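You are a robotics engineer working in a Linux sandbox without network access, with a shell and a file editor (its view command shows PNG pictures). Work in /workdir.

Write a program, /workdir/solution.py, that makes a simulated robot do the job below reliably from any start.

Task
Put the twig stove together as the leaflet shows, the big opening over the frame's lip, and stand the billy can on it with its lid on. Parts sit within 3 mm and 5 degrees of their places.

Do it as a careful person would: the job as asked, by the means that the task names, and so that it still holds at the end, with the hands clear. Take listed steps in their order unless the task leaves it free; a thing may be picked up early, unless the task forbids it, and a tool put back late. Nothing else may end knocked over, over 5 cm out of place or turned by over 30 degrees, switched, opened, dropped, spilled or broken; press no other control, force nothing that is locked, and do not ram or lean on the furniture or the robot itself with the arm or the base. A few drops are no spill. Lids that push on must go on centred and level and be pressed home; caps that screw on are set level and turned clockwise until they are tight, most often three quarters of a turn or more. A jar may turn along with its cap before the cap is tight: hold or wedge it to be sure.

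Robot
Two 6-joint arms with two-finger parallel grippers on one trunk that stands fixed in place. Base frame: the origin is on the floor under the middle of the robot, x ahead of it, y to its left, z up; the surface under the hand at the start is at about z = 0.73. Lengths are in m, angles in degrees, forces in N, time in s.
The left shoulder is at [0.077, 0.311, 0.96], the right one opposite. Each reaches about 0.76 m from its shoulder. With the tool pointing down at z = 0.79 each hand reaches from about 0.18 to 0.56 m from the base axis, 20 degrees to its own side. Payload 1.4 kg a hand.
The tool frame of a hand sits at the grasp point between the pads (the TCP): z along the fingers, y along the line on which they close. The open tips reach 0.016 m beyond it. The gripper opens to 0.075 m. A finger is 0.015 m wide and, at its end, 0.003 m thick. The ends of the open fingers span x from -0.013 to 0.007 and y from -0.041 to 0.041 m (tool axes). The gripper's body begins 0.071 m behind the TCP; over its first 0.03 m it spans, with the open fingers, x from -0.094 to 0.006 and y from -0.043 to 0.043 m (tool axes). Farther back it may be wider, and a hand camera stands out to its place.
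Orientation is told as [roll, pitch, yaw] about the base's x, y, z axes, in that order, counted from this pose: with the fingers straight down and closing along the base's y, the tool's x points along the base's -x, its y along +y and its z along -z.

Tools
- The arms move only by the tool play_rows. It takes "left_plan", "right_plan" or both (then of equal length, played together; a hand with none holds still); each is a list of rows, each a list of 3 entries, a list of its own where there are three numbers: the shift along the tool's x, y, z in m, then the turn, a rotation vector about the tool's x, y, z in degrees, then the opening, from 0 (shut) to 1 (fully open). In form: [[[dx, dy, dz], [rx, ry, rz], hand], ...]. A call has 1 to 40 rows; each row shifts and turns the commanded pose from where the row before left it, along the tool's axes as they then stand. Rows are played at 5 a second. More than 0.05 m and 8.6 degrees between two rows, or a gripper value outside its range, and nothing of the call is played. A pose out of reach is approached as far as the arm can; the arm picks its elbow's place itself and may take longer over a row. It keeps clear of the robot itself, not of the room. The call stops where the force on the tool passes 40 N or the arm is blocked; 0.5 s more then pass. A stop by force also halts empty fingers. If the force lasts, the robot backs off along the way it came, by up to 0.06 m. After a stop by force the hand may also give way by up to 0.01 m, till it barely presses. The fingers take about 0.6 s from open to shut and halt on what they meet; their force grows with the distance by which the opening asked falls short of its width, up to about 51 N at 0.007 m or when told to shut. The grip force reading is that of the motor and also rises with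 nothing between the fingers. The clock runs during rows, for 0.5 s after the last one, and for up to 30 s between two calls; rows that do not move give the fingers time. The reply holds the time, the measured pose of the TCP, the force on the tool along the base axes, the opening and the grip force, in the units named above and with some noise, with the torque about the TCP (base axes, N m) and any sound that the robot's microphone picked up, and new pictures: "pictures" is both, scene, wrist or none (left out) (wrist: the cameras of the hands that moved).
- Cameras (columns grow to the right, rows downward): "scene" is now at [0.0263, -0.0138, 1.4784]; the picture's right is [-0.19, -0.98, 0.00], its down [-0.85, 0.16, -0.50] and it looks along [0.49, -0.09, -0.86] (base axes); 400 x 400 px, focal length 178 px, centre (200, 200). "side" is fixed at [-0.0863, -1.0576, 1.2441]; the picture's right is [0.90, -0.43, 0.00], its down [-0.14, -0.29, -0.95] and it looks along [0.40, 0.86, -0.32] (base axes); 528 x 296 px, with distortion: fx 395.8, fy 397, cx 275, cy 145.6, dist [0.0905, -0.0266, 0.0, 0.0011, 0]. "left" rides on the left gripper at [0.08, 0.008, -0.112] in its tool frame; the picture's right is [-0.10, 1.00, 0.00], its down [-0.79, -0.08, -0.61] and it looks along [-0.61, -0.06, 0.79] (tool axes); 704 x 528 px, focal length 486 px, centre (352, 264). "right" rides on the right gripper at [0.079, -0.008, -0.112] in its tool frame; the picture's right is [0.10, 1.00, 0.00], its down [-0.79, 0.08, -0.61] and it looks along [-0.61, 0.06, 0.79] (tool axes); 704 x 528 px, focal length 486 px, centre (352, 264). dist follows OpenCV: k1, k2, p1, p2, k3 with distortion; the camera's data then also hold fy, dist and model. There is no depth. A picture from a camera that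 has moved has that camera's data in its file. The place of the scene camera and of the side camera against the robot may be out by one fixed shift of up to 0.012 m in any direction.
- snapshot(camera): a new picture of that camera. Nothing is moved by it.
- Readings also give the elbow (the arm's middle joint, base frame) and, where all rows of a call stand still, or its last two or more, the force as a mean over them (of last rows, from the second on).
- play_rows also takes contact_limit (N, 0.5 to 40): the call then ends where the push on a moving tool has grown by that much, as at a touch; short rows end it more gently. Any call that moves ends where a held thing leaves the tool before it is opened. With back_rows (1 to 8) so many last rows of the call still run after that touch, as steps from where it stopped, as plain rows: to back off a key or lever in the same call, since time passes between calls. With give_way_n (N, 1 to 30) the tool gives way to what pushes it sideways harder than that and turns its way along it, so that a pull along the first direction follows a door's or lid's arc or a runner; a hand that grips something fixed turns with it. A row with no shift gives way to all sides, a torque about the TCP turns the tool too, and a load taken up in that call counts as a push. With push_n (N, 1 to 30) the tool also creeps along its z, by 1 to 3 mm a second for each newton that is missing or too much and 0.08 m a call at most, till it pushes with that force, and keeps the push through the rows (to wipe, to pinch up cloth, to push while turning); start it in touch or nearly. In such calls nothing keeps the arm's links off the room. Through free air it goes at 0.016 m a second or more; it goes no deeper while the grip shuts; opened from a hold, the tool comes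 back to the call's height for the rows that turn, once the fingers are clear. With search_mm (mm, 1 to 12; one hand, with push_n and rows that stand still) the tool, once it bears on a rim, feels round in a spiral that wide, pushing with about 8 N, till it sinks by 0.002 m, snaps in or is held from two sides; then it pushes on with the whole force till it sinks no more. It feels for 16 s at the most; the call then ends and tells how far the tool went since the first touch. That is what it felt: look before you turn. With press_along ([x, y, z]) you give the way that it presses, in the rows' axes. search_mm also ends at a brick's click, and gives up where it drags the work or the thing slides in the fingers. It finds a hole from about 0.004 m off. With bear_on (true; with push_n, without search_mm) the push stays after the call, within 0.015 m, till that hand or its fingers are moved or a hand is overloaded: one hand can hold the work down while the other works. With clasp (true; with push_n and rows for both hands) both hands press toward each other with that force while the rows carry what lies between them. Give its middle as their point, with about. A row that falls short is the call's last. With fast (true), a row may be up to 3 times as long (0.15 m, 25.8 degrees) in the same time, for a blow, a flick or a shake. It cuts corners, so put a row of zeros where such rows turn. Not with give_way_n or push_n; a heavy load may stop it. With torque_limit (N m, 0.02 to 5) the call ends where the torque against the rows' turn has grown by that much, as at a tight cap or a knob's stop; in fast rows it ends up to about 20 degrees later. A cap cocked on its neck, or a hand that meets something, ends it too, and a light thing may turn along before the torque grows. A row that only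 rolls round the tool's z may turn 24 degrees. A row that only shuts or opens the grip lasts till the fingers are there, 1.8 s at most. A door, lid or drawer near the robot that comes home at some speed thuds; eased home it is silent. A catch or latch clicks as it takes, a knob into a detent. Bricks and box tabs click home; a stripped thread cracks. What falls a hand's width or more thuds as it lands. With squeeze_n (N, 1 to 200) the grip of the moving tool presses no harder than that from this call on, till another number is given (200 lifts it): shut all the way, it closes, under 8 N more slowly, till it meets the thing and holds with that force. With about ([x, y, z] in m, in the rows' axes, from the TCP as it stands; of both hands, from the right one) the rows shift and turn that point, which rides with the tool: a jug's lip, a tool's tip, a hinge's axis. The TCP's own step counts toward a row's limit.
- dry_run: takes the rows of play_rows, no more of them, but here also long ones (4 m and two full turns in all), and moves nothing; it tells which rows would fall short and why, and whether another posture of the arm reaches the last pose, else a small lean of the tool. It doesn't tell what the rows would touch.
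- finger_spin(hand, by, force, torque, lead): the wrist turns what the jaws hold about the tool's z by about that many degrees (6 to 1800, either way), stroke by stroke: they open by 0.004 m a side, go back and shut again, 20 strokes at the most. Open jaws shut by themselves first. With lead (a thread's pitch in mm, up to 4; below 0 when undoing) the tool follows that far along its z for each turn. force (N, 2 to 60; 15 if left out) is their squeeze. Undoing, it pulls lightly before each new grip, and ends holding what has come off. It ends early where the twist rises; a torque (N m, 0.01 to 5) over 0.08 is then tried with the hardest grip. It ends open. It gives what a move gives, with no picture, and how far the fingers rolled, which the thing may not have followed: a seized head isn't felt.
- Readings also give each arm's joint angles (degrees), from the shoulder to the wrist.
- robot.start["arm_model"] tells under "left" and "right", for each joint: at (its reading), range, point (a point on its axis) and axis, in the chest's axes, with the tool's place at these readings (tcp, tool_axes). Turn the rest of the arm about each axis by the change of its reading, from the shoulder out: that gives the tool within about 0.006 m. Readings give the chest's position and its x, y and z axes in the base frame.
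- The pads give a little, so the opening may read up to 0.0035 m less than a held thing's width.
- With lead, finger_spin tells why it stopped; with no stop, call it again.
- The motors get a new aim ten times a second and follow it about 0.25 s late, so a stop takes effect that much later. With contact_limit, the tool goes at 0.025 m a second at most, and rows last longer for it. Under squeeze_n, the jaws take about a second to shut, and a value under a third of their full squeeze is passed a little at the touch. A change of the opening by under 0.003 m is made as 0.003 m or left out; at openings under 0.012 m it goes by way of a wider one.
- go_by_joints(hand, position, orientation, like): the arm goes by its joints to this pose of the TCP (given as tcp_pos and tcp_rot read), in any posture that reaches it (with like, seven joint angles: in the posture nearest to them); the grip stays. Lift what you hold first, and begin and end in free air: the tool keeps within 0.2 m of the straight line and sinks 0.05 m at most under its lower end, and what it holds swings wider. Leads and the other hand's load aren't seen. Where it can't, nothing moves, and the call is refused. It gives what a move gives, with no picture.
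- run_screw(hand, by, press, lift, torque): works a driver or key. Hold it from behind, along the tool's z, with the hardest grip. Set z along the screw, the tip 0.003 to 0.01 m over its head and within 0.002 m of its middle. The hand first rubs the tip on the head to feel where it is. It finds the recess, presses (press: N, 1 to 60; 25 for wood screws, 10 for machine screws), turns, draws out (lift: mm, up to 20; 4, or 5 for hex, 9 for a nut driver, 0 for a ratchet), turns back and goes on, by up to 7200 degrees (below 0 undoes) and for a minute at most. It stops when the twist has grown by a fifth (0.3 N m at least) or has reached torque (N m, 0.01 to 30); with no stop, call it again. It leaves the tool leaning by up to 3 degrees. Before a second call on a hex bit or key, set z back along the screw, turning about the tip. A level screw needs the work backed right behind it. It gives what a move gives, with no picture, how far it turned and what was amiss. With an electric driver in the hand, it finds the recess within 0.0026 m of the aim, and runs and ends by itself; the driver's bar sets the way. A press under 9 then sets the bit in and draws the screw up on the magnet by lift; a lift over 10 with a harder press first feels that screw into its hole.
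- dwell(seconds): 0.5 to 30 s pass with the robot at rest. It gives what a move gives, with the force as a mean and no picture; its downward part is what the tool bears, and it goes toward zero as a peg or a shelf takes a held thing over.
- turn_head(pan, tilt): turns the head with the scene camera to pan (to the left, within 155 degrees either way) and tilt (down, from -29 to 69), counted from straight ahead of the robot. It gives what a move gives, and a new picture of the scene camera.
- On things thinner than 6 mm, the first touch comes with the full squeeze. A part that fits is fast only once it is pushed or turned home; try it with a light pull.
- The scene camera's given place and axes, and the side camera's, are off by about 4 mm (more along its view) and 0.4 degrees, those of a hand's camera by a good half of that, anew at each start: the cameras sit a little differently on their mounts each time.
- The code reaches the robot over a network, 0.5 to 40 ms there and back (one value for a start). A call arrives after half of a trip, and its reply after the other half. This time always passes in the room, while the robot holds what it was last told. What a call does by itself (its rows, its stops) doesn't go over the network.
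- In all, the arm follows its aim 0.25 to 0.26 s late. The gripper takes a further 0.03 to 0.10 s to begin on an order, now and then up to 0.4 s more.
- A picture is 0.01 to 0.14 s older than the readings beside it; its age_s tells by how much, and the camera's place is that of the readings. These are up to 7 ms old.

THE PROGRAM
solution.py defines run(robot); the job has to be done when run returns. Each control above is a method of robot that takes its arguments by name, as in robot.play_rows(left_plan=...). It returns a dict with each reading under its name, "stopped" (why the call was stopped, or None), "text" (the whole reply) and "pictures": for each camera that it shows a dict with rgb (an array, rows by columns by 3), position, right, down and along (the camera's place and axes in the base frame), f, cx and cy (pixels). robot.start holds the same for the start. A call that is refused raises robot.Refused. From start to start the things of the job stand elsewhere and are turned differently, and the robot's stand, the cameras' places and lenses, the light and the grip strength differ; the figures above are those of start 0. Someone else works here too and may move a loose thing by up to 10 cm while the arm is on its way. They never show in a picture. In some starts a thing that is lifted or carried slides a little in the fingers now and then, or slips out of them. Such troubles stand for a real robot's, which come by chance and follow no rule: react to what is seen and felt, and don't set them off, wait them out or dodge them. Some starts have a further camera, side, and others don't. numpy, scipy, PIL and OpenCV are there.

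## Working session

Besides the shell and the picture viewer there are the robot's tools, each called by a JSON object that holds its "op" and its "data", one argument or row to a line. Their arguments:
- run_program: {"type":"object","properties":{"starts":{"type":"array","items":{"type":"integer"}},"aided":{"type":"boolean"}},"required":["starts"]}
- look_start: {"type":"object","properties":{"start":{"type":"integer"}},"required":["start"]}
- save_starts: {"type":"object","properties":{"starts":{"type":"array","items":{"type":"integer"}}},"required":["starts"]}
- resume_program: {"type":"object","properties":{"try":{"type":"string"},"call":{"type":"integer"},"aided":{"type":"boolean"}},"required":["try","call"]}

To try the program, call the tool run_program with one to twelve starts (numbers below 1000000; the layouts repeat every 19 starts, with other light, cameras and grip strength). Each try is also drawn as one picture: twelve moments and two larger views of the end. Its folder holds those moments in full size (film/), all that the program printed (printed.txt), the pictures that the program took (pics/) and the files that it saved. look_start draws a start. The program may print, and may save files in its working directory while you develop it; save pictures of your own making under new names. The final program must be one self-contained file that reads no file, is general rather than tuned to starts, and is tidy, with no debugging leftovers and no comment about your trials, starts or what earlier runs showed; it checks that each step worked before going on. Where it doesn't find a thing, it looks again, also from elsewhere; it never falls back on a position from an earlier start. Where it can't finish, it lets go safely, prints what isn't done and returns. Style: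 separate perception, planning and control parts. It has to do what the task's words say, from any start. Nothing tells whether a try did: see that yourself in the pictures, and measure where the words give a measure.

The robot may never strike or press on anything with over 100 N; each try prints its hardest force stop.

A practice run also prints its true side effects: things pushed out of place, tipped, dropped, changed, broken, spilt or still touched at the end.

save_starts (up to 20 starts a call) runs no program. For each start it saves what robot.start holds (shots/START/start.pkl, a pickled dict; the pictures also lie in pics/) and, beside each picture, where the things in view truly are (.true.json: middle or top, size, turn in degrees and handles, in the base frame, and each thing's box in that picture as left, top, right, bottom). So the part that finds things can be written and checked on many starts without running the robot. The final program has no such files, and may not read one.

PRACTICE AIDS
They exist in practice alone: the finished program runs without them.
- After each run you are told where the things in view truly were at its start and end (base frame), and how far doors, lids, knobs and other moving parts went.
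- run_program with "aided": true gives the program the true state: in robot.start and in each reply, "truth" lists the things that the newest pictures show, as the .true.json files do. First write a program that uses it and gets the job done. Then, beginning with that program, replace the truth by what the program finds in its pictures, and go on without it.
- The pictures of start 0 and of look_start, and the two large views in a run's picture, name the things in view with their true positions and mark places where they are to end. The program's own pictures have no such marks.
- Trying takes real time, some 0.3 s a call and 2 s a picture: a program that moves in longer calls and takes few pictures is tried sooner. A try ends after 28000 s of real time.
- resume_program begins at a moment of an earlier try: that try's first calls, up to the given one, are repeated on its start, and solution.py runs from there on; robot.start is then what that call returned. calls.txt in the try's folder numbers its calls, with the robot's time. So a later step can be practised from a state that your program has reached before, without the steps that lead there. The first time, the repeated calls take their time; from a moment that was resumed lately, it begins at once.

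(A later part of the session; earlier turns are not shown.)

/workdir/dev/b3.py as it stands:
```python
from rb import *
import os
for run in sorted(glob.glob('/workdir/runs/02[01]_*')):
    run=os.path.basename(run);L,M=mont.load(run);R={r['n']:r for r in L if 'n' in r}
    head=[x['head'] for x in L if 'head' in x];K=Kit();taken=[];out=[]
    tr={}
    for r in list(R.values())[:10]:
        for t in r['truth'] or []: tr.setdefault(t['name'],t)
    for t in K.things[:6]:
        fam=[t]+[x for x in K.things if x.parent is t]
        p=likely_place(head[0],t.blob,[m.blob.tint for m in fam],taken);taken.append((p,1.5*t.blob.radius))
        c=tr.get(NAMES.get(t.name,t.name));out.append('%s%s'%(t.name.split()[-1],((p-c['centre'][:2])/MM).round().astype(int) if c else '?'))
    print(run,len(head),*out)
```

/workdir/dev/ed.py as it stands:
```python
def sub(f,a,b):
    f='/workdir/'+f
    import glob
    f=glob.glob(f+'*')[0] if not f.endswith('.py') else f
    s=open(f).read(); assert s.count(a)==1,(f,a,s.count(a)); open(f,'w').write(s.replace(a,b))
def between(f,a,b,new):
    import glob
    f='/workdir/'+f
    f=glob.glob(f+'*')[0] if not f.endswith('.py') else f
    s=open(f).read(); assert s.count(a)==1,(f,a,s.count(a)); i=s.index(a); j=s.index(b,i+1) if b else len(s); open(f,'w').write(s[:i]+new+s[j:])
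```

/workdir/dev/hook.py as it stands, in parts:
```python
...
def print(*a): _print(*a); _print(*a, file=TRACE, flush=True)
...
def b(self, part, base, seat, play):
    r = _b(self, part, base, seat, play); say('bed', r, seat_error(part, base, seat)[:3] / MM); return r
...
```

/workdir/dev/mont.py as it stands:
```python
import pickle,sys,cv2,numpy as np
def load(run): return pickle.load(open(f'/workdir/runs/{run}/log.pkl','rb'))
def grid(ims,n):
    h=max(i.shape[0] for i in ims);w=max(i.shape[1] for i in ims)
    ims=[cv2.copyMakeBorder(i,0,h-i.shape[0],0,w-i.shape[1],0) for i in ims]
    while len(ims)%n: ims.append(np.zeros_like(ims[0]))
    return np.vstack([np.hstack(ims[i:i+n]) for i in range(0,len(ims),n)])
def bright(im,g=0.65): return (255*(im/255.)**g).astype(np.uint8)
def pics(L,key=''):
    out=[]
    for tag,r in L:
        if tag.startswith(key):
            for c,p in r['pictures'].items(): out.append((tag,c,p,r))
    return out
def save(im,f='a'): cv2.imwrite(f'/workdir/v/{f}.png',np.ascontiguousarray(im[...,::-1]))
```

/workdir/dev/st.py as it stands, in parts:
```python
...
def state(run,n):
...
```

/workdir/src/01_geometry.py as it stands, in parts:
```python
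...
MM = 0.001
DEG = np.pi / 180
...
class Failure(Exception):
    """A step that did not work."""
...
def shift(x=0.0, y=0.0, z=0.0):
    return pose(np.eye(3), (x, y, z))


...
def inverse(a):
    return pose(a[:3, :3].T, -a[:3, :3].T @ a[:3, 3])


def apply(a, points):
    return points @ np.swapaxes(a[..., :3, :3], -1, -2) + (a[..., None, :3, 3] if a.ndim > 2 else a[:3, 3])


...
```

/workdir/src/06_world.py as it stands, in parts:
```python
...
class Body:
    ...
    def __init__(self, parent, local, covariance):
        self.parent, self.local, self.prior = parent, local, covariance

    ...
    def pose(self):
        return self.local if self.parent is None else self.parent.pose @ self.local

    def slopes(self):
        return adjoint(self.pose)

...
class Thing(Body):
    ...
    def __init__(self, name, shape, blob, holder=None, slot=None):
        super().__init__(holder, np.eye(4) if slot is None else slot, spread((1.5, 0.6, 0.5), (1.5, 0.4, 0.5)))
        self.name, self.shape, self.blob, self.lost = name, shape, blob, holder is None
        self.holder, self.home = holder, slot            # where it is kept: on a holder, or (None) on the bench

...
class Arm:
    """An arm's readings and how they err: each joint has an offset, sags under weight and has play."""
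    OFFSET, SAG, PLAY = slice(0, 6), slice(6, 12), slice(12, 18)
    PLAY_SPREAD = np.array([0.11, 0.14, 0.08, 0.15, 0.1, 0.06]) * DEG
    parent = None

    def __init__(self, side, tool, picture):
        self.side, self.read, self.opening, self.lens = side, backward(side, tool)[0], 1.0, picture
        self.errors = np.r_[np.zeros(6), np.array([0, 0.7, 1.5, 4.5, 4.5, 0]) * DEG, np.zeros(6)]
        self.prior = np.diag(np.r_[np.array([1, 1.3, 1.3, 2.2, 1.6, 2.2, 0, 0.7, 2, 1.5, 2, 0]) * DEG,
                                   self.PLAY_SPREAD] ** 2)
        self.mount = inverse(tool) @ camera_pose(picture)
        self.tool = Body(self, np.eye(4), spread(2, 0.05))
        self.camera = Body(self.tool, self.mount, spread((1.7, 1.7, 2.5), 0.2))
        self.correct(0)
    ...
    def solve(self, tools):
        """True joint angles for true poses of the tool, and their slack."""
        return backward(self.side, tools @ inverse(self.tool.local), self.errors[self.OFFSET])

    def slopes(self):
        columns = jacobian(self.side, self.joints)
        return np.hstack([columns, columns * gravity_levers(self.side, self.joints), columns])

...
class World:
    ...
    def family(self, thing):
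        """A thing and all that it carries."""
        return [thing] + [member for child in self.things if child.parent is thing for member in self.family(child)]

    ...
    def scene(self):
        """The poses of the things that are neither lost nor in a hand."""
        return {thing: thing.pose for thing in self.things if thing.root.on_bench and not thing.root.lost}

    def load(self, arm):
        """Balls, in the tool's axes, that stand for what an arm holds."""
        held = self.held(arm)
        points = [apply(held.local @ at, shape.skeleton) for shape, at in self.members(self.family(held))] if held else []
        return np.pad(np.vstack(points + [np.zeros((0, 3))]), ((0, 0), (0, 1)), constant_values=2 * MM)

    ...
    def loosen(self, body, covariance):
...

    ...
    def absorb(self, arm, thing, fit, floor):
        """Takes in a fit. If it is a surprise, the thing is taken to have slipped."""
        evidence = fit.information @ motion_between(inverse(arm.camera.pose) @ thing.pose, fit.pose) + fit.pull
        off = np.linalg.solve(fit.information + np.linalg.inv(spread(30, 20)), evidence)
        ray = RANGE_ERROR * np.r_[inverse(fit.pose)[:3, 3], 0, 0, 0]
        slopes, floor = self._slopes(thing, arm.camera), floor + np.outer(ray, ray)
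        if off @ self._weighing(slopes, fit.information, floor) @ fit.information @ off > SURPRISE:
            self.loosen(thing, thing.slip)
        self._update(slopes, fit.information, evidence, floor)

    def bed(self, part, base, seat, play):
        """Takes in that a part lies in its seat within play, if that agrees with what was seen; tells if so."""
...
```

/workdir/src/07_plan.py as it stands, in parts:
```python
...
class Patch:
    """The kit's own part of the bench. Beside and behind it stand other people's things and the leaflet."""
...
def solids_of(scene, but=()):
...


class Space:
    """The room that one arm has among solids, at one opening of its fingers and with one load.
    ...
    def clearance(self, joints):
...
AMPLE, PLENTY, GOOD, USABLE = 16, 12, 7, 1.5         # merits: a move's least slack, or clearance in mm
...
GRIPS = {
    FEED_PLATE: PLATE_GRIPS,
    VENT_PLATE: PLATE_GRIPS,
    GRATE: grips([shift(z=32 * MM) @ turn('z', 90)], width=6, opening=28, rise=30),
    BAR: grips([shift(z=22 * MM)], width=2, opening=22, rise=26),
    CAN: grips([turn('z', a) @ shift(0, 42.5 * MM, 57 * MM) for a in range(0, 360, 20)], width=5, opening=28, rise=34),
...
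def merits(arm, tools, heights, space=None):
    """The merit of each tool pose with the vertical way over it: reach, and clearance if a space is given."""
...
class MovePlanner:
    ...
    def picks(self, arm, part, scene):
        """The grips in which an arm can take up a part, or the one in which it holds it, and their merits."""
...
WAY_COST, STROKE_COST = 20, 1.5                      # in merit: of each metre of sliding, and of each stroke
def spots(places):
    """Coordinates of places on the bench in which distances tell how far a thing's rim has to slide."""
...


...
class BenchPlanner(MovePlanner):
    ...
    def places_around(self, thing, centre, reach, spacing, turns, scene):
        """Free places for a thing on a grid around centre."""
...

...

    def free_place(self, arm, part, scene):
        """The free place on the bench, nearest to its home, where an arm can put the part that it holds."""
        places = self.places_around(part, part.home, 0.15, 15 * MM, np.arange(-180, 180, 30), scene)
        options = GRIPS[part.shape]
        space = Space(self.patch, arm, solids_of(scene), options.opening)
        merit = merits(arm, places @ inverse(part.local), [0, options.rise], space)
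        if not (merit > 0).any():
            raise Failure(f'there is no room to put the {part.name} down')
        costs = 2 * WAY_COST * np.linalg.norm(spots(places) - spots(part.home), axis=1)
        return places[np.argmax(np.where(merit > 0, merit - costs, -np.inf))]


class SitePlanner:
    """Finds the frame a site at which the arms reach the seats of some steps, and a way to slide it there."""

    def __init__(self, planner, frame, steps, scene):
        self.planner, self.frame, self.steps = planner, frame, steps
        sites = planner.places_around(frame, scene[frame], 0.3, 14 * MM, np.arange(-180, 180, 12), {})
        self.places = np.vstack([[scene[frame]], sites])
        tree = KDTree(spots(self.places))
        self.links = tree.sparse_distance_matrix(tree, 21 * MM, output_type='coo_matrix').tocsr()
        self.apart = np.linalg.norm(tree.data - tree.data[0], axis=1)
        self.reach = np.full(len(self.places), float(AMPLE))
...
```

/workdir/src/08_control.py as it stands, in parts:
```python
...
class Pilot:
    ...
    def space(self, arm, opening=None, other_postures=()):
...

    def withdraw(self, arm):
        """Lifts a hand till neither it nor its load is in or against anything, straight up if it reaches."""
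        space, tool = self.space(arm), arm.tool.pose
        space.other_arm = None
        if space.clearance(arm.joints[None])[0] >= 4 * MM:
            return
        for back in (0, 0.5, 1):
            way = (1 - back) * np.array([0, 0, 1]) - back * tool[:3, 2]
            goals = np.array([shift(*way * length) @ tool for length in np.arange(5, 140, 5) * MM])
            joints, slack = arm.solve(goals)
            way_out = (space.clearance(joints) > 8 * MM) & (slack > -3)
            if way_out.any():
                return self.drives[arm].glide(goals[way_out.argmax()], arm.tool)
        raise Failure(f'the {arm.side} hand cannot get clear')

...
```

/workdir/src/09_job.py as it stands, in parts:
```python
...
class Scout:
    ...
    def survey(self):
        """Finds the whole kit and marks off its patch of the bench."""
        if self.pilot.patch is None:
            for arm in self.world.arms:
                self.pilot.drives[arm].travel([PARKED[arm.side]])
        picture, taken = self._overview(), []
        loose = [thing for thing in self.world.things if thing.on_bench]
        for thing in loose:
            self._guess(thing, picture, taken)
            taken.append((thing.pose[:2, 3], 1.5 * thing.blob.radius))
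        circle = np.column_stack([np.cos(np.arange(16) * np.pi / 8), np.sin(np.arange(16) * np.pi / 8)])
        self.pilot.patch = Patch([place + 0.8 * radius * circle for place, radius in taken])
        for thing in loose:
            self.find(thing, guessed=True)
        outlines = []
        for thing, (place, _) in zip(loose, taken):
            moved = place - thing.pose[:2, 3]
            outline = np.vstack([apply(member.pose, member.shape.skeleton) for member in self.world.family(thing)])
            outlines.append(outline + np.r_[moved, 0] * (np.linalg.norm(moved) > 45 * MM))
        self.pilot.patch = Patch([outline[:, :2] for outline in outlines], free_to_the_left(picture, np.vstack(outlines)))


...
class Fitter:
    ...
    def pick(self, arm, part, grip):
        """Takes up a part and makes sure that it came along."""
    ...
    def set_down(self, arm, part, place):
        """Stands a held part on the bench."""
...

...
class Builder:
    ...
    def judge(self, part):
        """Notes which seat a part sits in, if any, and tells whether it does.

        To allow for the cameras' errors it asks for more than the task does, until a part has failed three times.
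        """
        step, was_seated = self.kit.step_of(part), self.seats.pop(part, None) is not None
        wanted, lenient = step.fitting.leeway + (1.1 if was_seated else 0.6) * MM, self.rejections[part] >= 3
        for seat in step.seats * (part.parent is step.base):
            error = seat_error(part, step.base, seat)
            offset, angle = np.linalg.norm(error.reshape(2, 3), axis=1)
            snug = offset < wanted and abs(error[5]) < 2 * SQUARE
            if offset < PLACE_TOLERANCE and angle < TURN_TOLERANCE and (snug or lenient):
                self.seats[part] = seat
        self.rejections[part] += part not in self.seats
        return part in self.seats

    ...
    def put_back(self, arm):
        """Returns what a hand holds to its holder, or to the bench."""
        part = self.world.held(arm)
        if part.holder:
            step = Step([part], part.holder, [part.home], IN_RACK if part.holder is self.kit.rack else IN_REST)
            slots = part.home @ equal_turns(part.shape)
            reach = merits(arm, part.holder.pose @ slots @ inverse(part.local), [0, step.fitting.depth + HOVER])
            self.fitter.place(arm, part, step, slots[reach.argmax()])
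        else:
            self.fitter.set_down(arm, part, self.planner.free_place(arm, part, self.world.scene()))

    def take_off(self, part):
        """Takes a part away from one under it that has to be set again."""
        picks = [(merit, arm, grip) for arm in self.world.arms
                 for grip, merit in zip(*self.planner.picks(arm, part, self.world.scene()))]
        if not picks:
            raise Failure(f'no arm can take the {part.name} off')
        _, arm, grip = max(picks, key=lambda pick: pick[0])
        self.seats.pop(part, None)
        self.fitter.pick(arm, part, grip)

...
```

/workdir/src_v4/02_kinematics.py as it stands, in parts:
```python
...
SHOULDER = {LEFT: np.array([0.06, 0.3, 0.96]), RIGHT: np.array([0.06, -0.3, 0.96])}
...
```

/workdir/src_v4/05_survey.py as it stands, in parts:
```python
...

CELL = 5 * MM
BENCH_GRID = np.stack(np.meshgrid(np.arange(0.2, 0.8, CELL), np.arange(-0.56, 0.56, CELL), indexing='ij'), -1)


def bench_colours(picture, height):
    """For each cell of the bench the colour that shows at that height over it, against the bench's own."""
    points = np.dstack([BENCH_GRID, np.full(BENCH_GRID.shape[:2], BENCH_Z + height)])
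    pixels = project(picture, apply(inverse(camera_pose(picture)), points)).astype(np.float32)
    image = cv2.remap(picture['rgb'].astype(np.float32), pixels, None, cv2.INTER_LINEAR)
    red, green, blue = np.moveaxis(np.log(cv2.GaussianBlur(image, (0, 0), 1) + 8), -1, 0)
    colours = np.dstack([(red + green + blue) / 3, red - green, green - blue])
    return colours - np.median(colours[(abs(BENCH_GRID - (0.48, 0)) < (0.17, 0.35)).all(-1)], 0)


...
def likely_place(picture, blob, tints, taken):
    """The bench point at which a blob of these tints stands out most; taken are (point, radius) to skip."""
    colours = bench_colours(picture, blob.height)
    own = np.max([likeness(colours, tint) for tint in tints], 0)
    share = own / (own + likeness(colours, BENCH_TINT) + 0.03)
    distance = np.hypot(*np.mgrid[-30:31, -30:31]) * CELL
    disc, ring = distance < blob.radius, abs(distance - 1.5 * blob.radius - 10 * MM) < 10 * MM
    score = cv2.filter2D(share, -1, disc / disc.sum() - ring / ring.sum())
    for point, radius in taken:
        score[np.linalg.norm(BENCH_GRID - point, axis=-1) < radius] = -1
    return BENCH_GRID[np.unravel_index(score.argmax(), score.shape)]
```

```bash
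cd /workdir; for s in 10 13 17; do grep -B1 "!!.*left the tool" runs/021_start$s/trace.txt | grep TEXT | cut -c1-700; done; sed -n 1,3p runs/021_start10/calls.txt; grep -n "left the" runs/021_start1[03]/calls.txt | cut -c1-200; cat runs/021_start10/printed.txt | head; sed -n 152,175p runs/021_start10/trace.txt | cut -c1-220
```

```text
 234   TEXT t: 126.5 / left_tcp_pos: [0.2813, 0.4239, 1.0045] / left_tcp_rot: [1.7, -3.3, 1.2] / left_contact_force: [-0.1, -1.3, 0.5] / left_moment: [0.02, 0.01, 0.01] / left_grip_width: 0.0749 / left_grip_force: 0.0 / left_joint angles: [-25.1, 1.4, 0.0, 97.2, 77.7, 90.3, -23.8] / left_elbow: [0.0839, 0.3111, 1.2241] / right_tcp_pos: [0.3655, -0.1572, 0.7975] / right_tcp_rot: [1.4, -38.3, 6.6] / right_contact_force: [-0.1, -0.2, -1.6] / right_moment: [0.0, -0.01, 0.02] / right_grip_width: 0.0 / right_grip_force: 43.3 / right_joint angles: [28.8, 12.6, 0.0, 144.7, -14.0, 102.2, 17.6] / right_elbow: [0.1282, -0.263, 1.2179] / right joints
 641    TEXT t: 368.2 / left_tcp_pos: [0.5158, 0.1432, 0.9147] / left_tcp_rot: [2.6, -25.8, -79.9] / left_contact_force: [-0.3, 0.2, -1.3] / left_moment: [-0.04, -0.02, -0.01] / left_grip_width: 0.0 / left_grip_force: 40.7 / left_joint angles: [15.9, 40.0, 0.0, 65.3, 60.3, 68.2, -60.7] / left_elbow: [0.2432, 0.2482, 1.1621] / right_tcp_pos: [0.5126, -0.1557, 0.92] / right_tcp_rot: [23.0, 71.9, -68.5] / right_contact_force: [0.6, -0.7, 0.1] / right_moment: [-0.01, -0.05, -0.02] / right_grip_width: 0.0749 / right_grip_force: 0.0 / right_joint angles: [-3.5, 53.6, 0.0, 77.9, 51.8, 16.6, 79.3] / right_elbow: [0.2919, -0.3139, 1.1169] / left jo
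 716    TEXT t: 428.6 / left_tcp_pos: [0.4595, 0.0524, 0.8588] / left_tcp_rot: [-76.0, 15.4, -7.9] / left_contact_force: [-0.5, 0.6, -0.3] / left_moment: [-0.01, 0.0, 0.0] / left_grip_width: 0.0747 / left_grip_force: 0.1 / left_joint angles: [11.3, 65.0, 0.0, 64.9, 51.5, 13.5, 14.3] / left_elbow: [0.314, 0.249, 1.0709] / right_tcp_pos: [0.382, -0.0678, 0.8232] / right_tcp_rot: [3.7, -23.8, 90.0] / right_contact_force: [-2.5, -0.1, -0.4] / right_moment: [0.02, 0.0, 0.01] / right_grip_width: 0.0 / right_grip_force: 39.0 / right_joint angles: [31.7, 31.2, 0.0, 101.0, 38.0, 67.9, -57.2] / right_elbow: [0.1931, -0.2181, 1.186] / right joints al
1034    TEXT t: 580.5 / left_tcp_pos: [0.2675, 0.413, 1.0047] / left_tcp_rot: [-2.4, -0.3, 1.9] / left_contact_force: [1.1, 0.3, -0.2] / left_moment: [0.0, -0.04, 0.02] / left_grip_width: 0.0216 / left_grip_force: 0.0 / left_joint angles: [-25.9, 1.7, 0.0, 97.3, 81.7, 87.7, -24.0] / left_elbow: [0.0848, 0.312, 1.2242] / right_tcp_pos: [0.4963, -0.2215, 0.87] / right_tcp_rot: [0.7, -19.6, -28.2] / right_contact_force: [-1.2, -0.4, -0.4] / right_moment: [-0.02, -0.01, -0.04] / right_grip_width: 0.0 / right_grip_force: 42.9 / right_joint angles: [11.2, 33.9, 0.0, 85.1, 45.1, 101.7, 37.6] / right_elbow: [0.224, -0.268, 1.179] / right joints al
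1079    TEXT t: 615.8 / left_tcp_pos: [0.2678, 0.4127, 1.0046] / left_tcp_rot: [-2.4, -0.3, 1.8] / left_contact_force: [-0.4, -0.2, 0.3] / left_moment: [0.01, 0.02, 0.0] / left_grip_width: 0.0216 / left_grip_force: 0.1 / left_joint angles: [-25.8, 1.7, 0.0, 97.3, 81.7, 87.7, -24.0] / left_elbow: [0.0848, 0.312, 1.2242] / right_tcp_pos: [0.4877, -0.2527, 0.8958] / right_tcp_rot: [11.8, -18.6, -17.9] / right_contact_force: [-0.6, 0.4, -0.9] / right_moment: [-0.01, -0.01, 0.03] / right_grip_width: 0.0 / right_grip_force: 39.6 / right_joint angles: [2.5, 26.3, 0.0, 92.1, 40.2, 85.2, 19.4] / right_elbow: [0.1969, -0.294, 1.1969] / right joints 
1 1.6 s play_rows
2 5.3 s play_rows
3 6.5 s turn_head
Setback: the right arm was stopped (stopped in row 6 (right hand): the held thing left the tool; the commanded pose is now the measured one).
Setback: the left arm was stopped (stopped in row 5 (left hand): the held thing left the tool; the commanded pose is now the measured one).
Setback: no arm can take the vent plate to its place.
Setback: no arm can take the vent plate to its place.
Setback: no arm can take the vent plate to its place.
Setback: no arm can take the vent plate to its place.
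Setback: no arm can take the vent plate to its place.
Setback: no arm can take the vent plate to its place.
Setback: no arm can take the vent plate to its place.
Setback: no arm can take the vent plate to its place.
 613    #53 l holder*:0.75n169 d1.7,0.2 | plate:0.75n104 d0.0,0.0 | frame*:0.79n528 d0.2,0.0 | lid:0.72n71 d0.5,0.1 | can:0.68n57 d2.9,0.1 | rest*:0.86n386 d0.1,0.0
 615    settle 2 moves -> 0.8
 617    #54 l holder*:0.77n201 d0.3,0.0 | plate:0.77n128 d0.0,0.0 | frame*:0.75n485 d0.5,0.1 | lid:0.75n52 d0.5,0.0 | can:0.86n38 d0.8,0.1 | rest*:0.92n386 d0.0,0.0
 621    settle 3 moves -> 1.3
 624    width 2.3
 632   #55 l plate:0.79n112 d0.0,0.0 | frame*:0.76n430 d1.3,0.2 | lid:0.71n166 d0.6,0.0 | holder*:0.98n82 d0.4,0.1 | rest*:0.92n392 d0.1,0.0
 632  place left vent plate  at[ 0. 52. 12.]
 632   hover left tilt28 100.0 0.0
 641    TEXT t: 368.2 / left_tcp_pos: [0.5158, 0.1432, 0.9147] / left_tcp_rot: [2.6, -25.8, -79.9] / left_contact_force: [-0.3, 0.2, -1.3] / left_moment: [-0.04, -0.02, -0.01] / left_grip_width: 0.0 / left_grip_force: 40
 641    !! stopped in row 5 (left hand): the held thing left the tool; the commanded pose is now the measured one []
Setback: the left arm was stopped (stopped in row 5 (left hand): the held thing left the tool; the commanded pose is now the measured one).
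 645  relocate vent plate 
 645   find vent plate
 658    #56 r search plate:0.67n313 d12.1,52.5
 662    #57 r search plate:0.61n318 d8.2,159.9
 666    #58 r search plate:0.57n331 d7.6,30.8
 666    #58 r plate:0.57n331 d7.6,30.8 | plate:0.73n306 d0.0,0.0 | holder*:0.74n93 d1.4,0.4
Setback: no arm can take the vent plate to its place.
Setback: no arm can take the vent plate to its place.
Setback: no arm can take the vent plate to its place.
Setback: no arm can take the vent plate to its place.
Setback: no arm can take the vent plate to its place.
Setback: no arm can take the vent plate to its place.
Setback: no arm can take the vent plate to its place.
```

```bash
cd /workdir; grep -n "pick.*can" runs/021_start8/trace.txt; awk '/pick.*can/{f=1} f' runs/021_start8/trace.txt | cut -c1-170 | head -60; cat dev/rb.py; cat dev/pv.py
```

```text
277:1150  pick right billy can tilt50
335:1343  pick left billy can tilt20
339:1345  pick left billy can tilt20
343:1346  pick left billy can tilt20
347:1348  pick left billy can tilt20
351:1350  pick left billy can tilt20
355:1351  pick left billy can tilt20
359:1351  pick left billy can tilt20
363:1352  pick left billy can tilt20
367:1353  pick left billy can tilt20
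371:1353  pick left billy can tilt20
375:1354  pick left billy can tilt20
379:1355  pick left billy can tilt20
383:1355  pick left billy can tilt20
1150  pick right billy can tilt50
1150   grasp right billy can tilt50
1150    hover right tilt50 34.0 373.3
1159    #102 r can:0.87n153 d1.1,0.4
1160    settle 1 moves -> 0.5
1162    #103 r can:0.64n209 d2.2,1.6
1163    settle 1 moves -> 1.1
1165    #104 r can:0.69n206 d0.6,0.7
1166    settle 1 moves -> 1.4
1170    settle 4 moves -> 0.9
1172    width 6.2
1176   #105 r can:0.69n182 d3.6,2.1
1176  place right billy can  at[  0.   0. 128.]
1176   hover right tilt48 12.0 0.0
1218   #106 l frame*:0.84n1478 d1.0,0.1 | frame:0.90n391 d0.5,0.1 | can:0.89n253 d10.1,1.2 | holder:0.77n65 d0.4,0.1 | rest:0.99n89 d0.9,0.1
1222   #107 r can:0.84n185 d7.1,4.3 | holder:0.90n44 d3.6,0.4
1222   = err [ 6.4 -7.5 21.8] [-1.6 -2.3 -4. ] TRUE [ 6.8 -8.8 23. ] yaw -4 tilt 3 [0, 0]
1222   align right billy can frame at[  0.   0. 128.] 0.0
1226    settle 2 moves -> 1.0
1229    #108 l frame*:0.84n1364 d0.1,0.0 | frame:0.89n403 d0.2,0.1 | can:0.92n235 d6.0,1.1 | holder:0.69n65 d0.2,0.1 | rest:0.98n90 d0.3,0.0
1233    #109 r can:0.84n186 d5.2,1.1 | holder:0.85n36 d0.9,0.1
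1233    = err [ 2.7 -1.1  6. ] [-0.8 -0.3  0.6] TRUE [ 4.8 -2.4  7. ] yaw 0 tilt 0 [0, 0]
1234    settle 1 moves -> 1.4
1239    #110 l frame*:0.84n1357 d0.1,0.0 | frame:0.88n403 d0.2,0.0 | can:0.92n237 d4.9,0.9 | holder:0.82n65 d0.2,0.1 | rest:1.00n90 d0.1,0.0
1243    #111 r can:0.88n185 d4.6,1.1 | holder:0.91n40 d0.7,0.0
1243    = err [ 2.7 -0.4  5.3] [-0.3 -0.1 -0.4] TRUE [ 4.1 -1.1  6. ] yaw 0 tilt 0 [0, 0]
1247    settle 3 moves -> 6.6
1253    #112 l frame*:0.85n1325 d0.1,0.0 | frame:0.89n389 d0.4,0.0 | can:0.90n245 d3.8,2.2 | holder:0.77n65 d0.1,0.0 | rest:0.98n91 d0.2,0.0
1256    #113 r can:0.84n185 d3.7,2.0 | holder:0.77n37 d0.6,0.1
1256    = err [ 3.6 -5.7  3.4] [-1.8 -0.1  0.2] TRUE [ 4.9 -5.5  4. ] yaw 0 tilt 1 [0, 0]
1259    settle 2 moves -> 1.0
1264    #114 l frame*:0.84n1378 d0.0,0.0 | frame:0.91n406 d0.1,0.0 | can:0.86n235 d2.7,0.5 | holder:0.80n65 d0.0,0.0 | rest:0.96n91 d0.1,0.0
1267    #115 r frame*:0.63n38 d0.5,0.1 | can:0.86n187 d0.2,0.4 | holder:0.91n41 d0.5,0.0
1267    = err [3.8 1.5 9.3] [ 0.6  0.3 -0.3] TRUE [3.4 0.1 8. ] yaw 0 tilt 1 [0, 0]
1277    settle 6 moves -> 3.5
1279   sink from [-0.5  1.5 11.7] to 4: -0.1,0.6,2.4/-4.3
1279   seat right billy can  at[  0.   0. 128.]
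1279    sink from [-0.1  0.6  2.4] to 3:
1280    settle 1 moves -> 0.7
1286    #116 l frame*:0.83n1352 d0.0,0.0 | frame:0.92n407 d0.2,0.0 | can:0.89n234 d2.8,0.2 | holder:0.76n67 d0.1,0.0 | rest:0.98n92 d0.0,0.0
1290    #117 r frame*:0.68n41 d0.2,0.0 | can:0.86n187 d0.3,0.3 | holder:0.89n38 d0.1,0.0
1290    = err [3.6 0.5 1.2] [ 0.3  0.4 -0. ] TRUE [3.4 0.1 0. ] yaw 0 tilt 1 [13, 0]
1290    sink from [3.6 0.5 1.2] to 3:
1303    settle 6 moves -> 1.0
1308    #118 l frame*:0.80n1334 d0.0,0.0 | frame:0.90n409 d0.1,0.0 | can:0.88n239 d1.9,0.3 | holder:0.79n66 d0.1,0.0 | rest:0.98n95 d0.1,0.0
1312    #119 r frame*:0.76n29 d0.0,0.0 | can:0.84n188 d0.3,0.3 | holder:0.85n35 d2.1,0.1
1312    = err [ 0.5 -1.4  0.6] [-0.2  0.2  0.3] TRUE [-0.3 -1.9  0. ] yaw 0 tilt 0 [13, 7]
1312    sink from [ 0.5 -1.4  0.6] to 3:
1316    settle 2 moves -> 0.6
1322    #120 l frame*:0.82n1347 d0.0,0.0 | frame:0.90n409 d0.1,0.0 | can:0.90n234 d2.0,0.2 | holder:0.73n66 d0.1,0.0 | rest:0.98n94 d0.1,0.0
1326    #121 r frame*:0.71n40 d0.4,0.0 | can:0.85n186 d0.2,0.3 | holder:0.89n36 d0.6,0.0
1326    = err [1.2 0.2 0.6] [-0.1  0.1  0.2] TRUE [ 0.3 -0.   0. ] yaw 0 tilt 0 [13, 0]
1332   !! rebase [-0.3  0.2 -4.2  5.4 -1.   0.1]
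1332   bed True [1.1 0.2 0.1]
1336   #122 l frame*:0.72n1642 d0.1,0.0 | frame:0.89n409 d0.1,0.0 | can:0.87n300 d2.0,3.7 | holder:0.73n66 d0.1,0.0 | rest:0.98n94 d0.0,0.0
1342   #123 r frame*:0.58/0.57n266 d9.0,0.8 | can:0.60/0.68n244 d2.4,3.5 | holder:0.97n34 d0.0,0.0
1342   = err [ 0.8 -0.4  1.6] [-0.8 -0.2 -0.5] TRUE [ 0.7 -2.6  0. ] yaw 1 tilt 0 [11, 3]
Setback: the billy can is not seated.
1343  pick left billy can tilt20
1343   grasp left billy can tilt20
from lib import *
SH={'frame':FRAME,'lid':LID,'billy can':CAN,'plate holder':RACK,'bar rest':REST,'grate':GRATE,'feed plate':FEED_PLATE,'vent plate':VENT_PLATE,'pot bar':BAR}
NAMES={'frame':'stove frame','grate':'fire grate','lid':'billy lid'}
CEN={'frame':(0,-18,50),'billy can':(20.5,0,34),'grate':(0,0,18.8),'lid':(0,0,15),'pot bar':(0,0,9),'plate holder':(0,0,11),'bar rest':(0,0,7.8)}
def cen(t): return np.array(CEN.get(t.name,(0,0,50)))*MM
ST=pickle.load(open('/workdir/shots/0/start.pkl','rb'))
def rebuild(r):
    pic={**r['pic'],'rgb':cv2.imdecode(r['pic']['rgb'],1)}
    arms=[Arm(h,rd(ST,h),ST['pictures'][h]) for h in(LEFT,RIGHT)];T=[]
    for nm,p,lost in r['poses']:
        t=Thing(nm,SH[nm],None);t.local=p;t.lost=lost;T.append(t)
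    W=World(arms,T)
    for k,(a,q,tool) in enumerate(zip(arms,r['joints'],r['tools'])):
        a.joints=q;a.pose=forward(a.side,q).tool;a.tool.local=inverse(a.pose)@tool;a.opening=r.get('openings',[.1,.1])[k]
    arm=arms[r['side']==RIGHT];arm.opening=r['opening'];arm.mount=r['mount'];arm.lens=pic;arm.camera.local=inverse(arm.tool.pose)@r['cam']
    return W,arm,Photo(pic,free_view(pic,arm.mount,arm.opening))
def true_of(r,t):
    c=[x for x in r['truth'] or [] if x['name']==NAMES.get(t.name,t.name)]
    return min(c,key=lambda x:np.linalg.norm(x['centre']-apply(t.pose,cen(t)))) if c else None
"""pv.py RUN:n,n ... raw pictures"""
from rb import *
ims=[]
for a in sys.argv[1:]:
    run,ns=a.split(':');L,M=mont.load(run);R={r['n']:r for r in L if 'n' in r}
    for n in ns.split(','):
        r=R[int(n)];ims.append(mont.bright(cv2.imdecode(r['pic']['rgb'],1)))
        print(n,[(t['name'],t['centre'],t['yaw'],t.get('tilt')) for t in r['truth'] or [] if ('plate' in t['name'] or 'bar' in t['name']) and t.get('tilt',0)>4])
mont.save(mont.grid(ims,2))
```

```bash
cd /workdir/dev; cat lib.py | head -20; cat > w10.py <<'E'
from st import *
B,r=state('021_start8',123)
W=B.world;arm=W.arms[1];K=B.kit
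sp=B.pilot.space(arm);sp.other_arm=None
print(arm.joints/DEG,arm.opening,sp.clearance(arm.joints[None])/MM, (inverse(K.can.pose)@arm.tool.pose)[:3,3]/MM, arm.solve(arm.tool.pose)[1])
tool=arm.tool.pose
for back in (0,.5,1):
    way=(1-back)*np.array([0,0,1])-back*tool[:3,2]
    goals=np.array([shift(*way*l)@tool for l in np.arange(5,60,5)*MM]);j,s=arm.solve(goals)
    print(back,sp.clearance(j)/MM,s)
E
OMP_NUM_THREADS=1 python3 w10.py; python3 pv.py 021_start8:122,123 021_start10:56,57
```

```text
import glob,sys,time,pickle
sys.path.insert(0,'/workdir/dev')
import mont
for _f in sorted(glob.glob('/workdir/src/0*.py')): exec(compile(open(_f).read(),_f,'exec'))
np.set_printoptions(suppress=True,precision=3,linewidth=170)
def rd(r,h): return pose(Rotation.from_euler('xyz',r[h+'_tcp_rot'],degrees=True).as_matrix(),r[h+'_tcp_pos'])@TOOL_DOWN
def overlay(pic,free,items,s=2,blocked=lambda p:np.zeros(len(p),bool)):
    im=cv2.resize(mont.bright(pic['rgb']),None,fx=s,fy=s,interpolation=cv2.INTER_CUBIC)
    for place,members in items:
        e=visible_edges(pic,free,place,members,blocked)
        for u,k in zip(e.pixels,e.normals):
            t=np.array([-k[1],k[0]]);a=((u+t+.5)*s-.5)*16;b=((u-t+.5)*s-.5)*16
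            cv2.line(im,tuple(map(int,a)),tuple(map(int,b)),(255,0,0),1,cv2.LINE_AA,4)
    return im
OFF={'stove frame':(0,-.018),'billy can':(.0205,0),'feed plate':(0,-.0769)}
def truth_pose(t): 
    return on_bench(*t['centre'][:2],t['yaw'])@shift(*(-np.array(OFF.get(t['name'],(0,0)))))
I4=np.eye(4)
GROUP={'stove frame':[(FRAME,I4)],'fire grate':[(GRATE,I4)],'billy can':[(CAN,I4)],'billy lid':[(LID,I4)],
 'plate holder':[(RACK,I4)]+[(VENT_PLATE if k else FEED_PLATE,RACK_SLOTS[k]) for k in range(4)],'bar rest':[(REST,I4)]+[(BAR,s) for s in REST_SLOTS]}
[30.8056 64.2214 22.8716 80.2375 48.4702 73.7396] 0.37333333333333335 [0.8937] [ 38.0654 -35.2799  74.0722] 0.4901110412866375
0 [ 4.9989  6.6511  9.2794 12.6456 16.3703 20.2741 24.2611 28.2201 32.1499 36.103  40.0678] [ -6.8706  -6.8706  -6.8706  -6.8706  -6.8706  -7.3666  -8.7552 -10.1697 -11.6099 -13.0755 -14.5661]
0.5 [ 3.7399  4.0172  6.048   9.2104 12.6231 16.1552 19.9001 23.7608 27.6852 31.6432 35.6166] [ -4.0044  -6.8706  -6.8706  -6.8706  -6.8706  -6.8706  -6.9587  -8.1046  -9.2735 -10.4649 -11.6787]
1 [ 2.2403  1.3665  3.543   6.5798 10.5459 14.9206 19.474  24.1145 28.7995 33.5059 38.2203] [-1.7058 -6.8706 -6.8706 -6.8706 -6.8706 -6.8706 -6.8706 -6.8706 -7.3675 -8.3828 -9.4271]
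122 [('pot bar', [0.521, 0.109, 0.843], -74.0, 11)]
123 [('pot bar', [0.521, 0.109, 0.843], -74.0, 11)]
56 [('vent plate', [0.473, 0.158, 0.753], -81.0, 90)]
57 [('vent plate', [0.473, 0.158, 0.753], -81.0, 90)]
```

View /workdir/v/a.png

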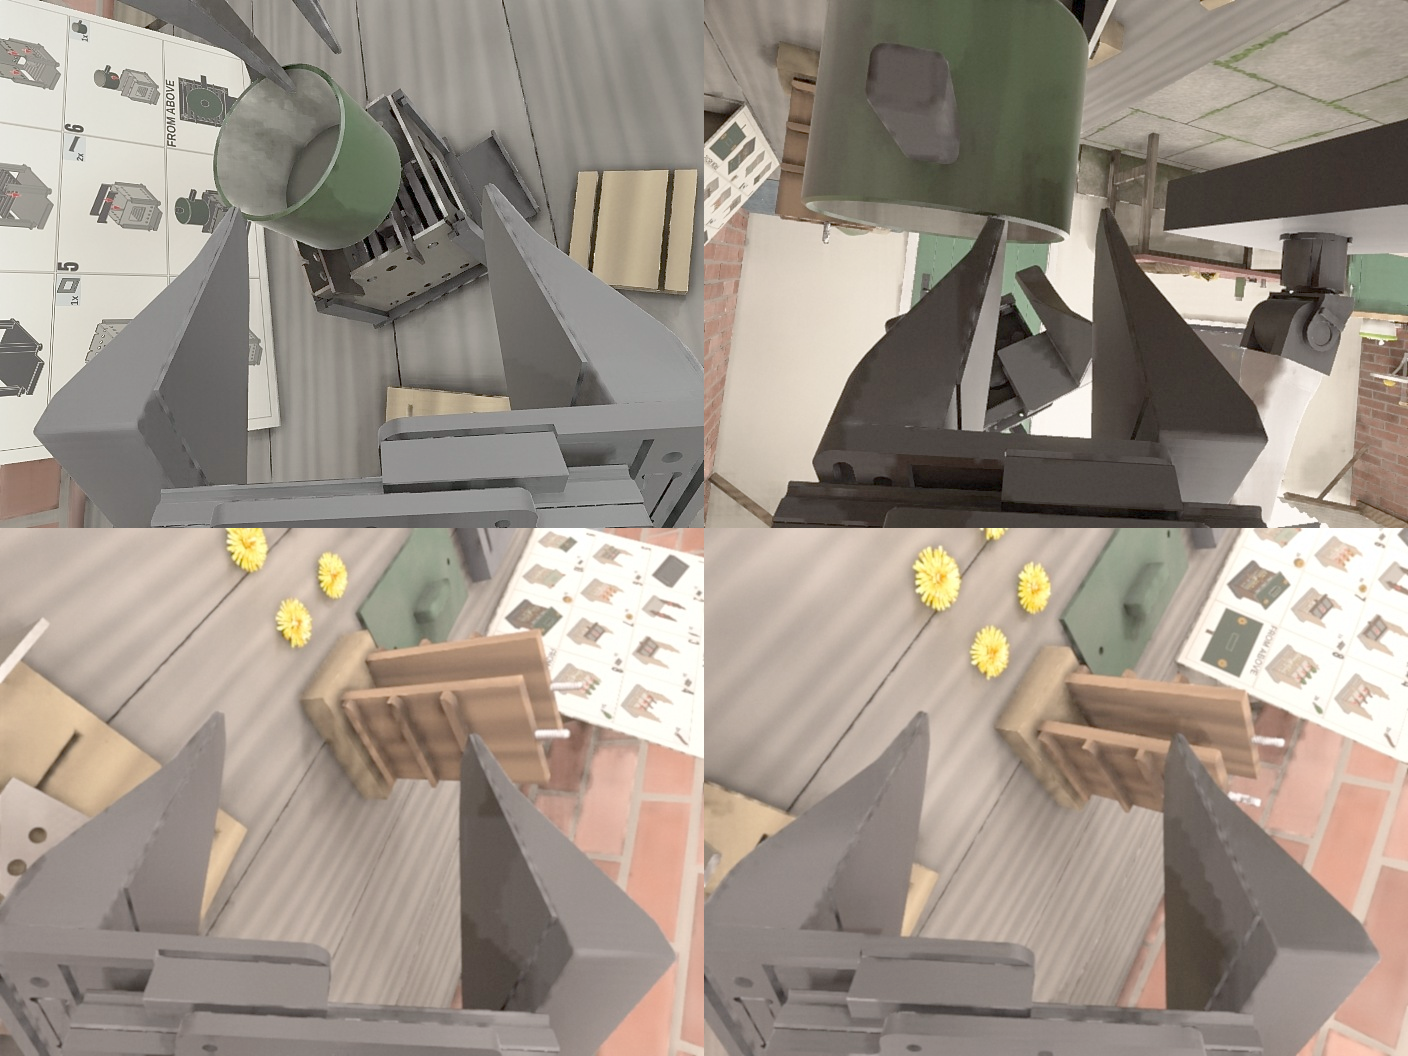

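```bash
cd /workdir; rm -rf src_v5; cp -r src src_v5; cd dev; cat > e8.py <<'E'
from ed import *
# survey
sub('src/05',"""    for point, radius in taken:
""","""    score *= np.exp(-(np.linalg.norm(BENCH_GRID - WORK_MIDDLE, axis=-1) / WORK_RADIUS) ** 8)
    for point, radius in taken:
""")
sub('src/05',"CELL = 5 * MM\n","CELL = 5 * MM\nWORK_MIDDLE, WORK_RADIUS = (0.48, 0.0), 0.5          # the kit lies before the robot\n")
sub('src/05',"abs(BENCH_GRID - (0.48, 0))","abs(BENCH_GRID - WORK_MIDDLE)")
between('src/09',"        outlines = []\n","        self.pilot.patch = Patch([outline","""        outlines = []
        for thing, (place, _) in zip(loose, taken):
            back = place - thing.pose[:2, 3]
            moved_out = 45 * MM < np.linalg.norm(back) < 130 * MM and back[1] * place[1] < 0
            outline = np.vstack([apply(member.pose, member.shape.skeleton) for member in self.world.family(thing)])
            outlines.append(outline + (0, back[1] * moved_out, 0))
""")
# surprises
sub('src/06',"""            self.loosen(thing, thing.slip)
        self._update""","""            self.loosen(thing, thing.slip)
            for suspect in self.arms:
                self.loosen(suspect, Arm.JOLT * (abs(slopes[:, self.index[suspect]]).max() > MM))
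        self._update""")
sub('src/06',"If it is a surprise, the thing is taken to have slipped.","If it is a surprise, the thing may have slipped or an arm's joints may have given.")
sub('src/06',"    parent = None\n\n    def __init__(self, side","    JOLT = np.diag(np.r_[np.zeros(12), 3 * PLAY_SPREAD] ** 2)\n    parent = None\n\n    def __init__(self, side")
# withdraw
between('src/08',"        for back in (0, 0.5, 1):\n","            goals = np.array([shift(*way","""        up, back, inward = np.array([0, 0, 1]), -tool[:3, 2], SHOULDER[arm.side] - tool[:3, 3]
        inward /= np.linalg.norm(inward)
        for way in (up, (up + back) / 2, back, (2 * up + inward) / 3, (up + inward) / 2, (up + 3 * inward) / 4):
""")
# free place
between('src/07',"    def free_place(self","\n\nclass SitePlanner",'''    def free_place(self, arm, part, grip, scene):
        """The merit of putting a part down in this grip, and the free place on the bench for it, near its home."""
        places = self.places_around(part, part.home, 0.5, 20 * MM, np.arange(-180, 180, 30), scene)
        options = GRIPS[part.shape]
        space = Space(self.patch, arm, solids_of(scene, [part]), options.opening)
        merit = merits(arm, places @ grip, [0, options.rise], space)
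        if not (merit > 0).any():
            return -1, None
        costs = 2 * WAY_COST * np.linalg.norm(spots(places) - spots(part.home), axis=1)
        best = np.argmax(np.where(merit > 0, merit - costs, -np.inf))
        return merit[best], places[best]
''')
sub('src/09',"""            self.fitter.set_down(arm, part, self.planner.free_place(arm, part, self.world.scene()))
""","""            merit, place = self.planner.free_place(arm, part, inverse(part.local), self.world.scene())
            if merit < 0:
                raise Failure(f'there is no room to put the {part.name} down')
            self.fitter.set_down(arm, part, place)
""")
between('src/09',"        picks = [(merit, arm, grip) for arm","        self.seats.pop(part, None)\n        self.fitter.pick","""        scene, picks = self.world.scene(), []
        for arm in self.world.arms:
            tools, merit = self.planner.picks(arm, part, scene)
            for k in np.argsort(-merit)[:3]:
                putting = AMPLE if part.holder else self.planner.free_place(arm, part, tools[k], scene)[0]
                picks.append((min(merit[k], putting), arm, tools[k]))
        merit, arm, grip = max(picks, key=lambda pick: pick[0], default=(-1, None, None))
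        if merit < 0:
            raise Failure(f'no arm can take the {part.name} off')
""")
E
PYTHONPATH=. python3 e8.py; cat > w10.py <<'E'
from st import *
B,r=state('021_start8',123)
W=B.world;arm=W.arms[1];K=B.kit
B.pilot.drives[arm].glide=lambda g,b:print('glide',(g-b.pose)[:3,3]/MM)
B.pilot.withdraw(arm)
L,M=mont.load('021_start43');n=max(r['n'] for r in L if 'n' in r)
B,r=state('021_start43',n);W=B.world;K=B.kit;print(K.can.parent is W.arms[0].tool)
t=time.time();print(B.planner.free_place(W.arms[0],K.can,inverse(K.can.local),W.scene()),time.time()-t, K.can.home[:2,3])
E
OMP_NUM_THREADS=1 python3 w10.py; OMP_NUM_THREADS=1 python3 b3.py; grep -n -A14 " inspect" ../runs/021_start43/trace.txt | cut -c1-230 | head -30
```

```text
glide [-5.0258 -4.3684 13.6528]
True
(np.float64(16.0), array([[-0.2659, -0.964 , -0.    ,  0.4174],
       [ 0.964 , -0.2659,  0.    , -0.1022],
       [ 0.    , -0.    ,  1.    ,  0.73  ],
       [ 0.    ,  0.    ,  0.    ,  1.    ]])) 0.08632707595825195 [ 0.5574 -0.2222]
020_start15 1 frame[  5 -12] lid[ 8 -8] can[-7 18] holder[ 8 -4] rest[-1 -5] grate[12 -7]
020_start16 1 frame[ -8 -15] lid[-14  -6] can[-16  11] holder[-12 -10] rest[-19 -10] grate[-23  -6]
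020_start3 1 frame[-7 -7] lid[-6 -9] can[-18 -21] holder[ -3 -19] rest[-12  -7] grate[-8 -8]
020_start4 1 frame[-7 -7] lid[ 1 -8] can[ -2 -22] holder[-10 -16] rest[ -2 -11] grate[ -1 -11]
020_start5 2 frame[2 8] lid[ 4 12] can[ 1 36] holder[48 20] rest[0 6] grate[-1  9]
020_start6 1 frame[ -7 -12] lid[ 26 159] can[ -36 -146] holder[  1 -22] rest[-4 -5] grate[ 0 -1]
020_start7 1 frame[ -3 -14] lid[-5 -1] can[11 -2] holder[ 8 -9] rest[-5 -8] grate[-1 -6]
020_start9 1 frame[  1 -11] lid[-7 -5] can[-44  -6] holder[-4 -9] rest[-15 -12] grate[-11  -2]
021_start10 3 frame[-17  -3] lid[-10  -6] can[-15  18] holder[ -6 -11] rest[-17  -8] grate[-9 -4]
021_start11 1 frame[ 4 -4] lid[158 170] can[-170 -141] holder[ 5 -7] rest[-4 -6] grate[-3  5]
021_start12 1 frame[ 6 -4] lid[5 0] can[-8 24] holder[5 1] rest[ -3 -11] grate[ 1 -1]
021_start13 2 frame[-4  2] lid[2 6] can[-26  13] holder[ -2 -10] rest[-4  6] grate[ 0 12]
021_start14 3 frame[-4  8] lid[-8 18] can[ 1 28] holder[-27   0] rest[-11   6] grate[-10  18]
021_start17 3 frame[-14 -13] lid[163 125] can[-196 -148] holder[-10  -7] rest[-12  -5] grate[-12  -7]
021_start18 1 frame[6 3] lid[10 -3] can[ -3 -19] holder[-6 -8] rest[5 3] grate[7 1]
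021_start43 3 frame[  2 -17] lid[ 9 -8] can[ 6 11] holder[ -7 -15] rest[  5 -14] grate[  4 -16]
021_start6 1 frame[-7 -7] lid[ 26 164] can[ -36 -146] holder[  1 -17] rest[-4 -5] grate[ 0 -1]
021_start8 1 frame[-3  9] lid[-4  7] can[-21 -10] holder[-2 -6] rest[-8  5] grate[-6  1]
336:1235  inspect
337-1259   #120 l frame*:0.74n1507 d0.5,0.1 | frame:0.78n332 d0.5,0.1 | can:0.83n321 d1.0,0.3 | bar:0.86n56 d0.0,0.0 | bar:0.50/0.58n47 d1.6,8.3 | holder:0.92n36 d0.4,0.0 | rest:0.97n125 d0.1,0.0
338-1263   #121 r frame*:0.71n1335 d0.8,0.1 | frame:0.90n335 d0.6,0.1 | can:0.94n240 d2.0,0.2 | bar:0.89n112 d0.5,0.2 | bar:0.74n48 d1.7,1.8 | holder:0.81n135 d0.4,0.1
339-1268   #122 l frame*:0.74n1501 d0.0,0.0 | frame:0.79n335 d0.0,0.0 | can:0.82n321 d0.3,0.1 | bar:0.88n56 d0.0,0.0 | bar:0.49/0.60n49 d1.5,2.7 | holder:0.91n37 d0.1,0.0 | rest:0.99n125 d0.0,0.0
340-1273   #123 r frame*:0.81n1338 d0.0,0.0 | frame:0.84n343 d0.1,0.0 | can:0.93n240 d0.1,0.0 | bar:0.91n113 d0.2,0.2 | bar:0.81n48 d0.1,0.4 | holder:0.87n135 d0.1,0.0
341-1282   #124 l mark_turn can:0.80n57 (-0.5)
342-1282   = err [-0.5  0.   0.6] [-0.1 -0.1 -0. ] TRUE [-0.5  0.7  0.2] yaw 0 tilt 0 
343-1282   = err [-0.3 -0.2 -0. ] [-0.4  0.3  0. ] TRUE [ 1.  -0.1  0. ] yaw 0 tilt 0 
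344-1282   = err [ 0.4 -0.2  0.3] [ 0.1 -0.1 -0. ] TRUE [-0.2 -0.2  0. ] yaw 0 tilt 0 
345-1282   = err [ 0.4 -0.1  0.5] [0.3 0.1 0.1] TRUE [ 1.  -0.3  0. ] yaw 0 tilt 0 
346-1282   = err [-0.2 -0.1  0. ] [ 0.  -0.2  0. ] TRUE [-0.2  0.   0. ] yaw 0 tilt 0 
347-1282   = err [0.5 0.1 0.3] [-0.7  0.4  0. ] TRUE [0.2 0.2 0. ] yaw 1 tilt 0 
348-1282   = err [0.4 0.6 0.3] [-0.   0.1  0.2] TRUE [0.8 1.1 0. ] yaw 1 tilt 0 [0, 0]
349-1283  take_off billy can
350-1283   pick left billy can tilt20
```

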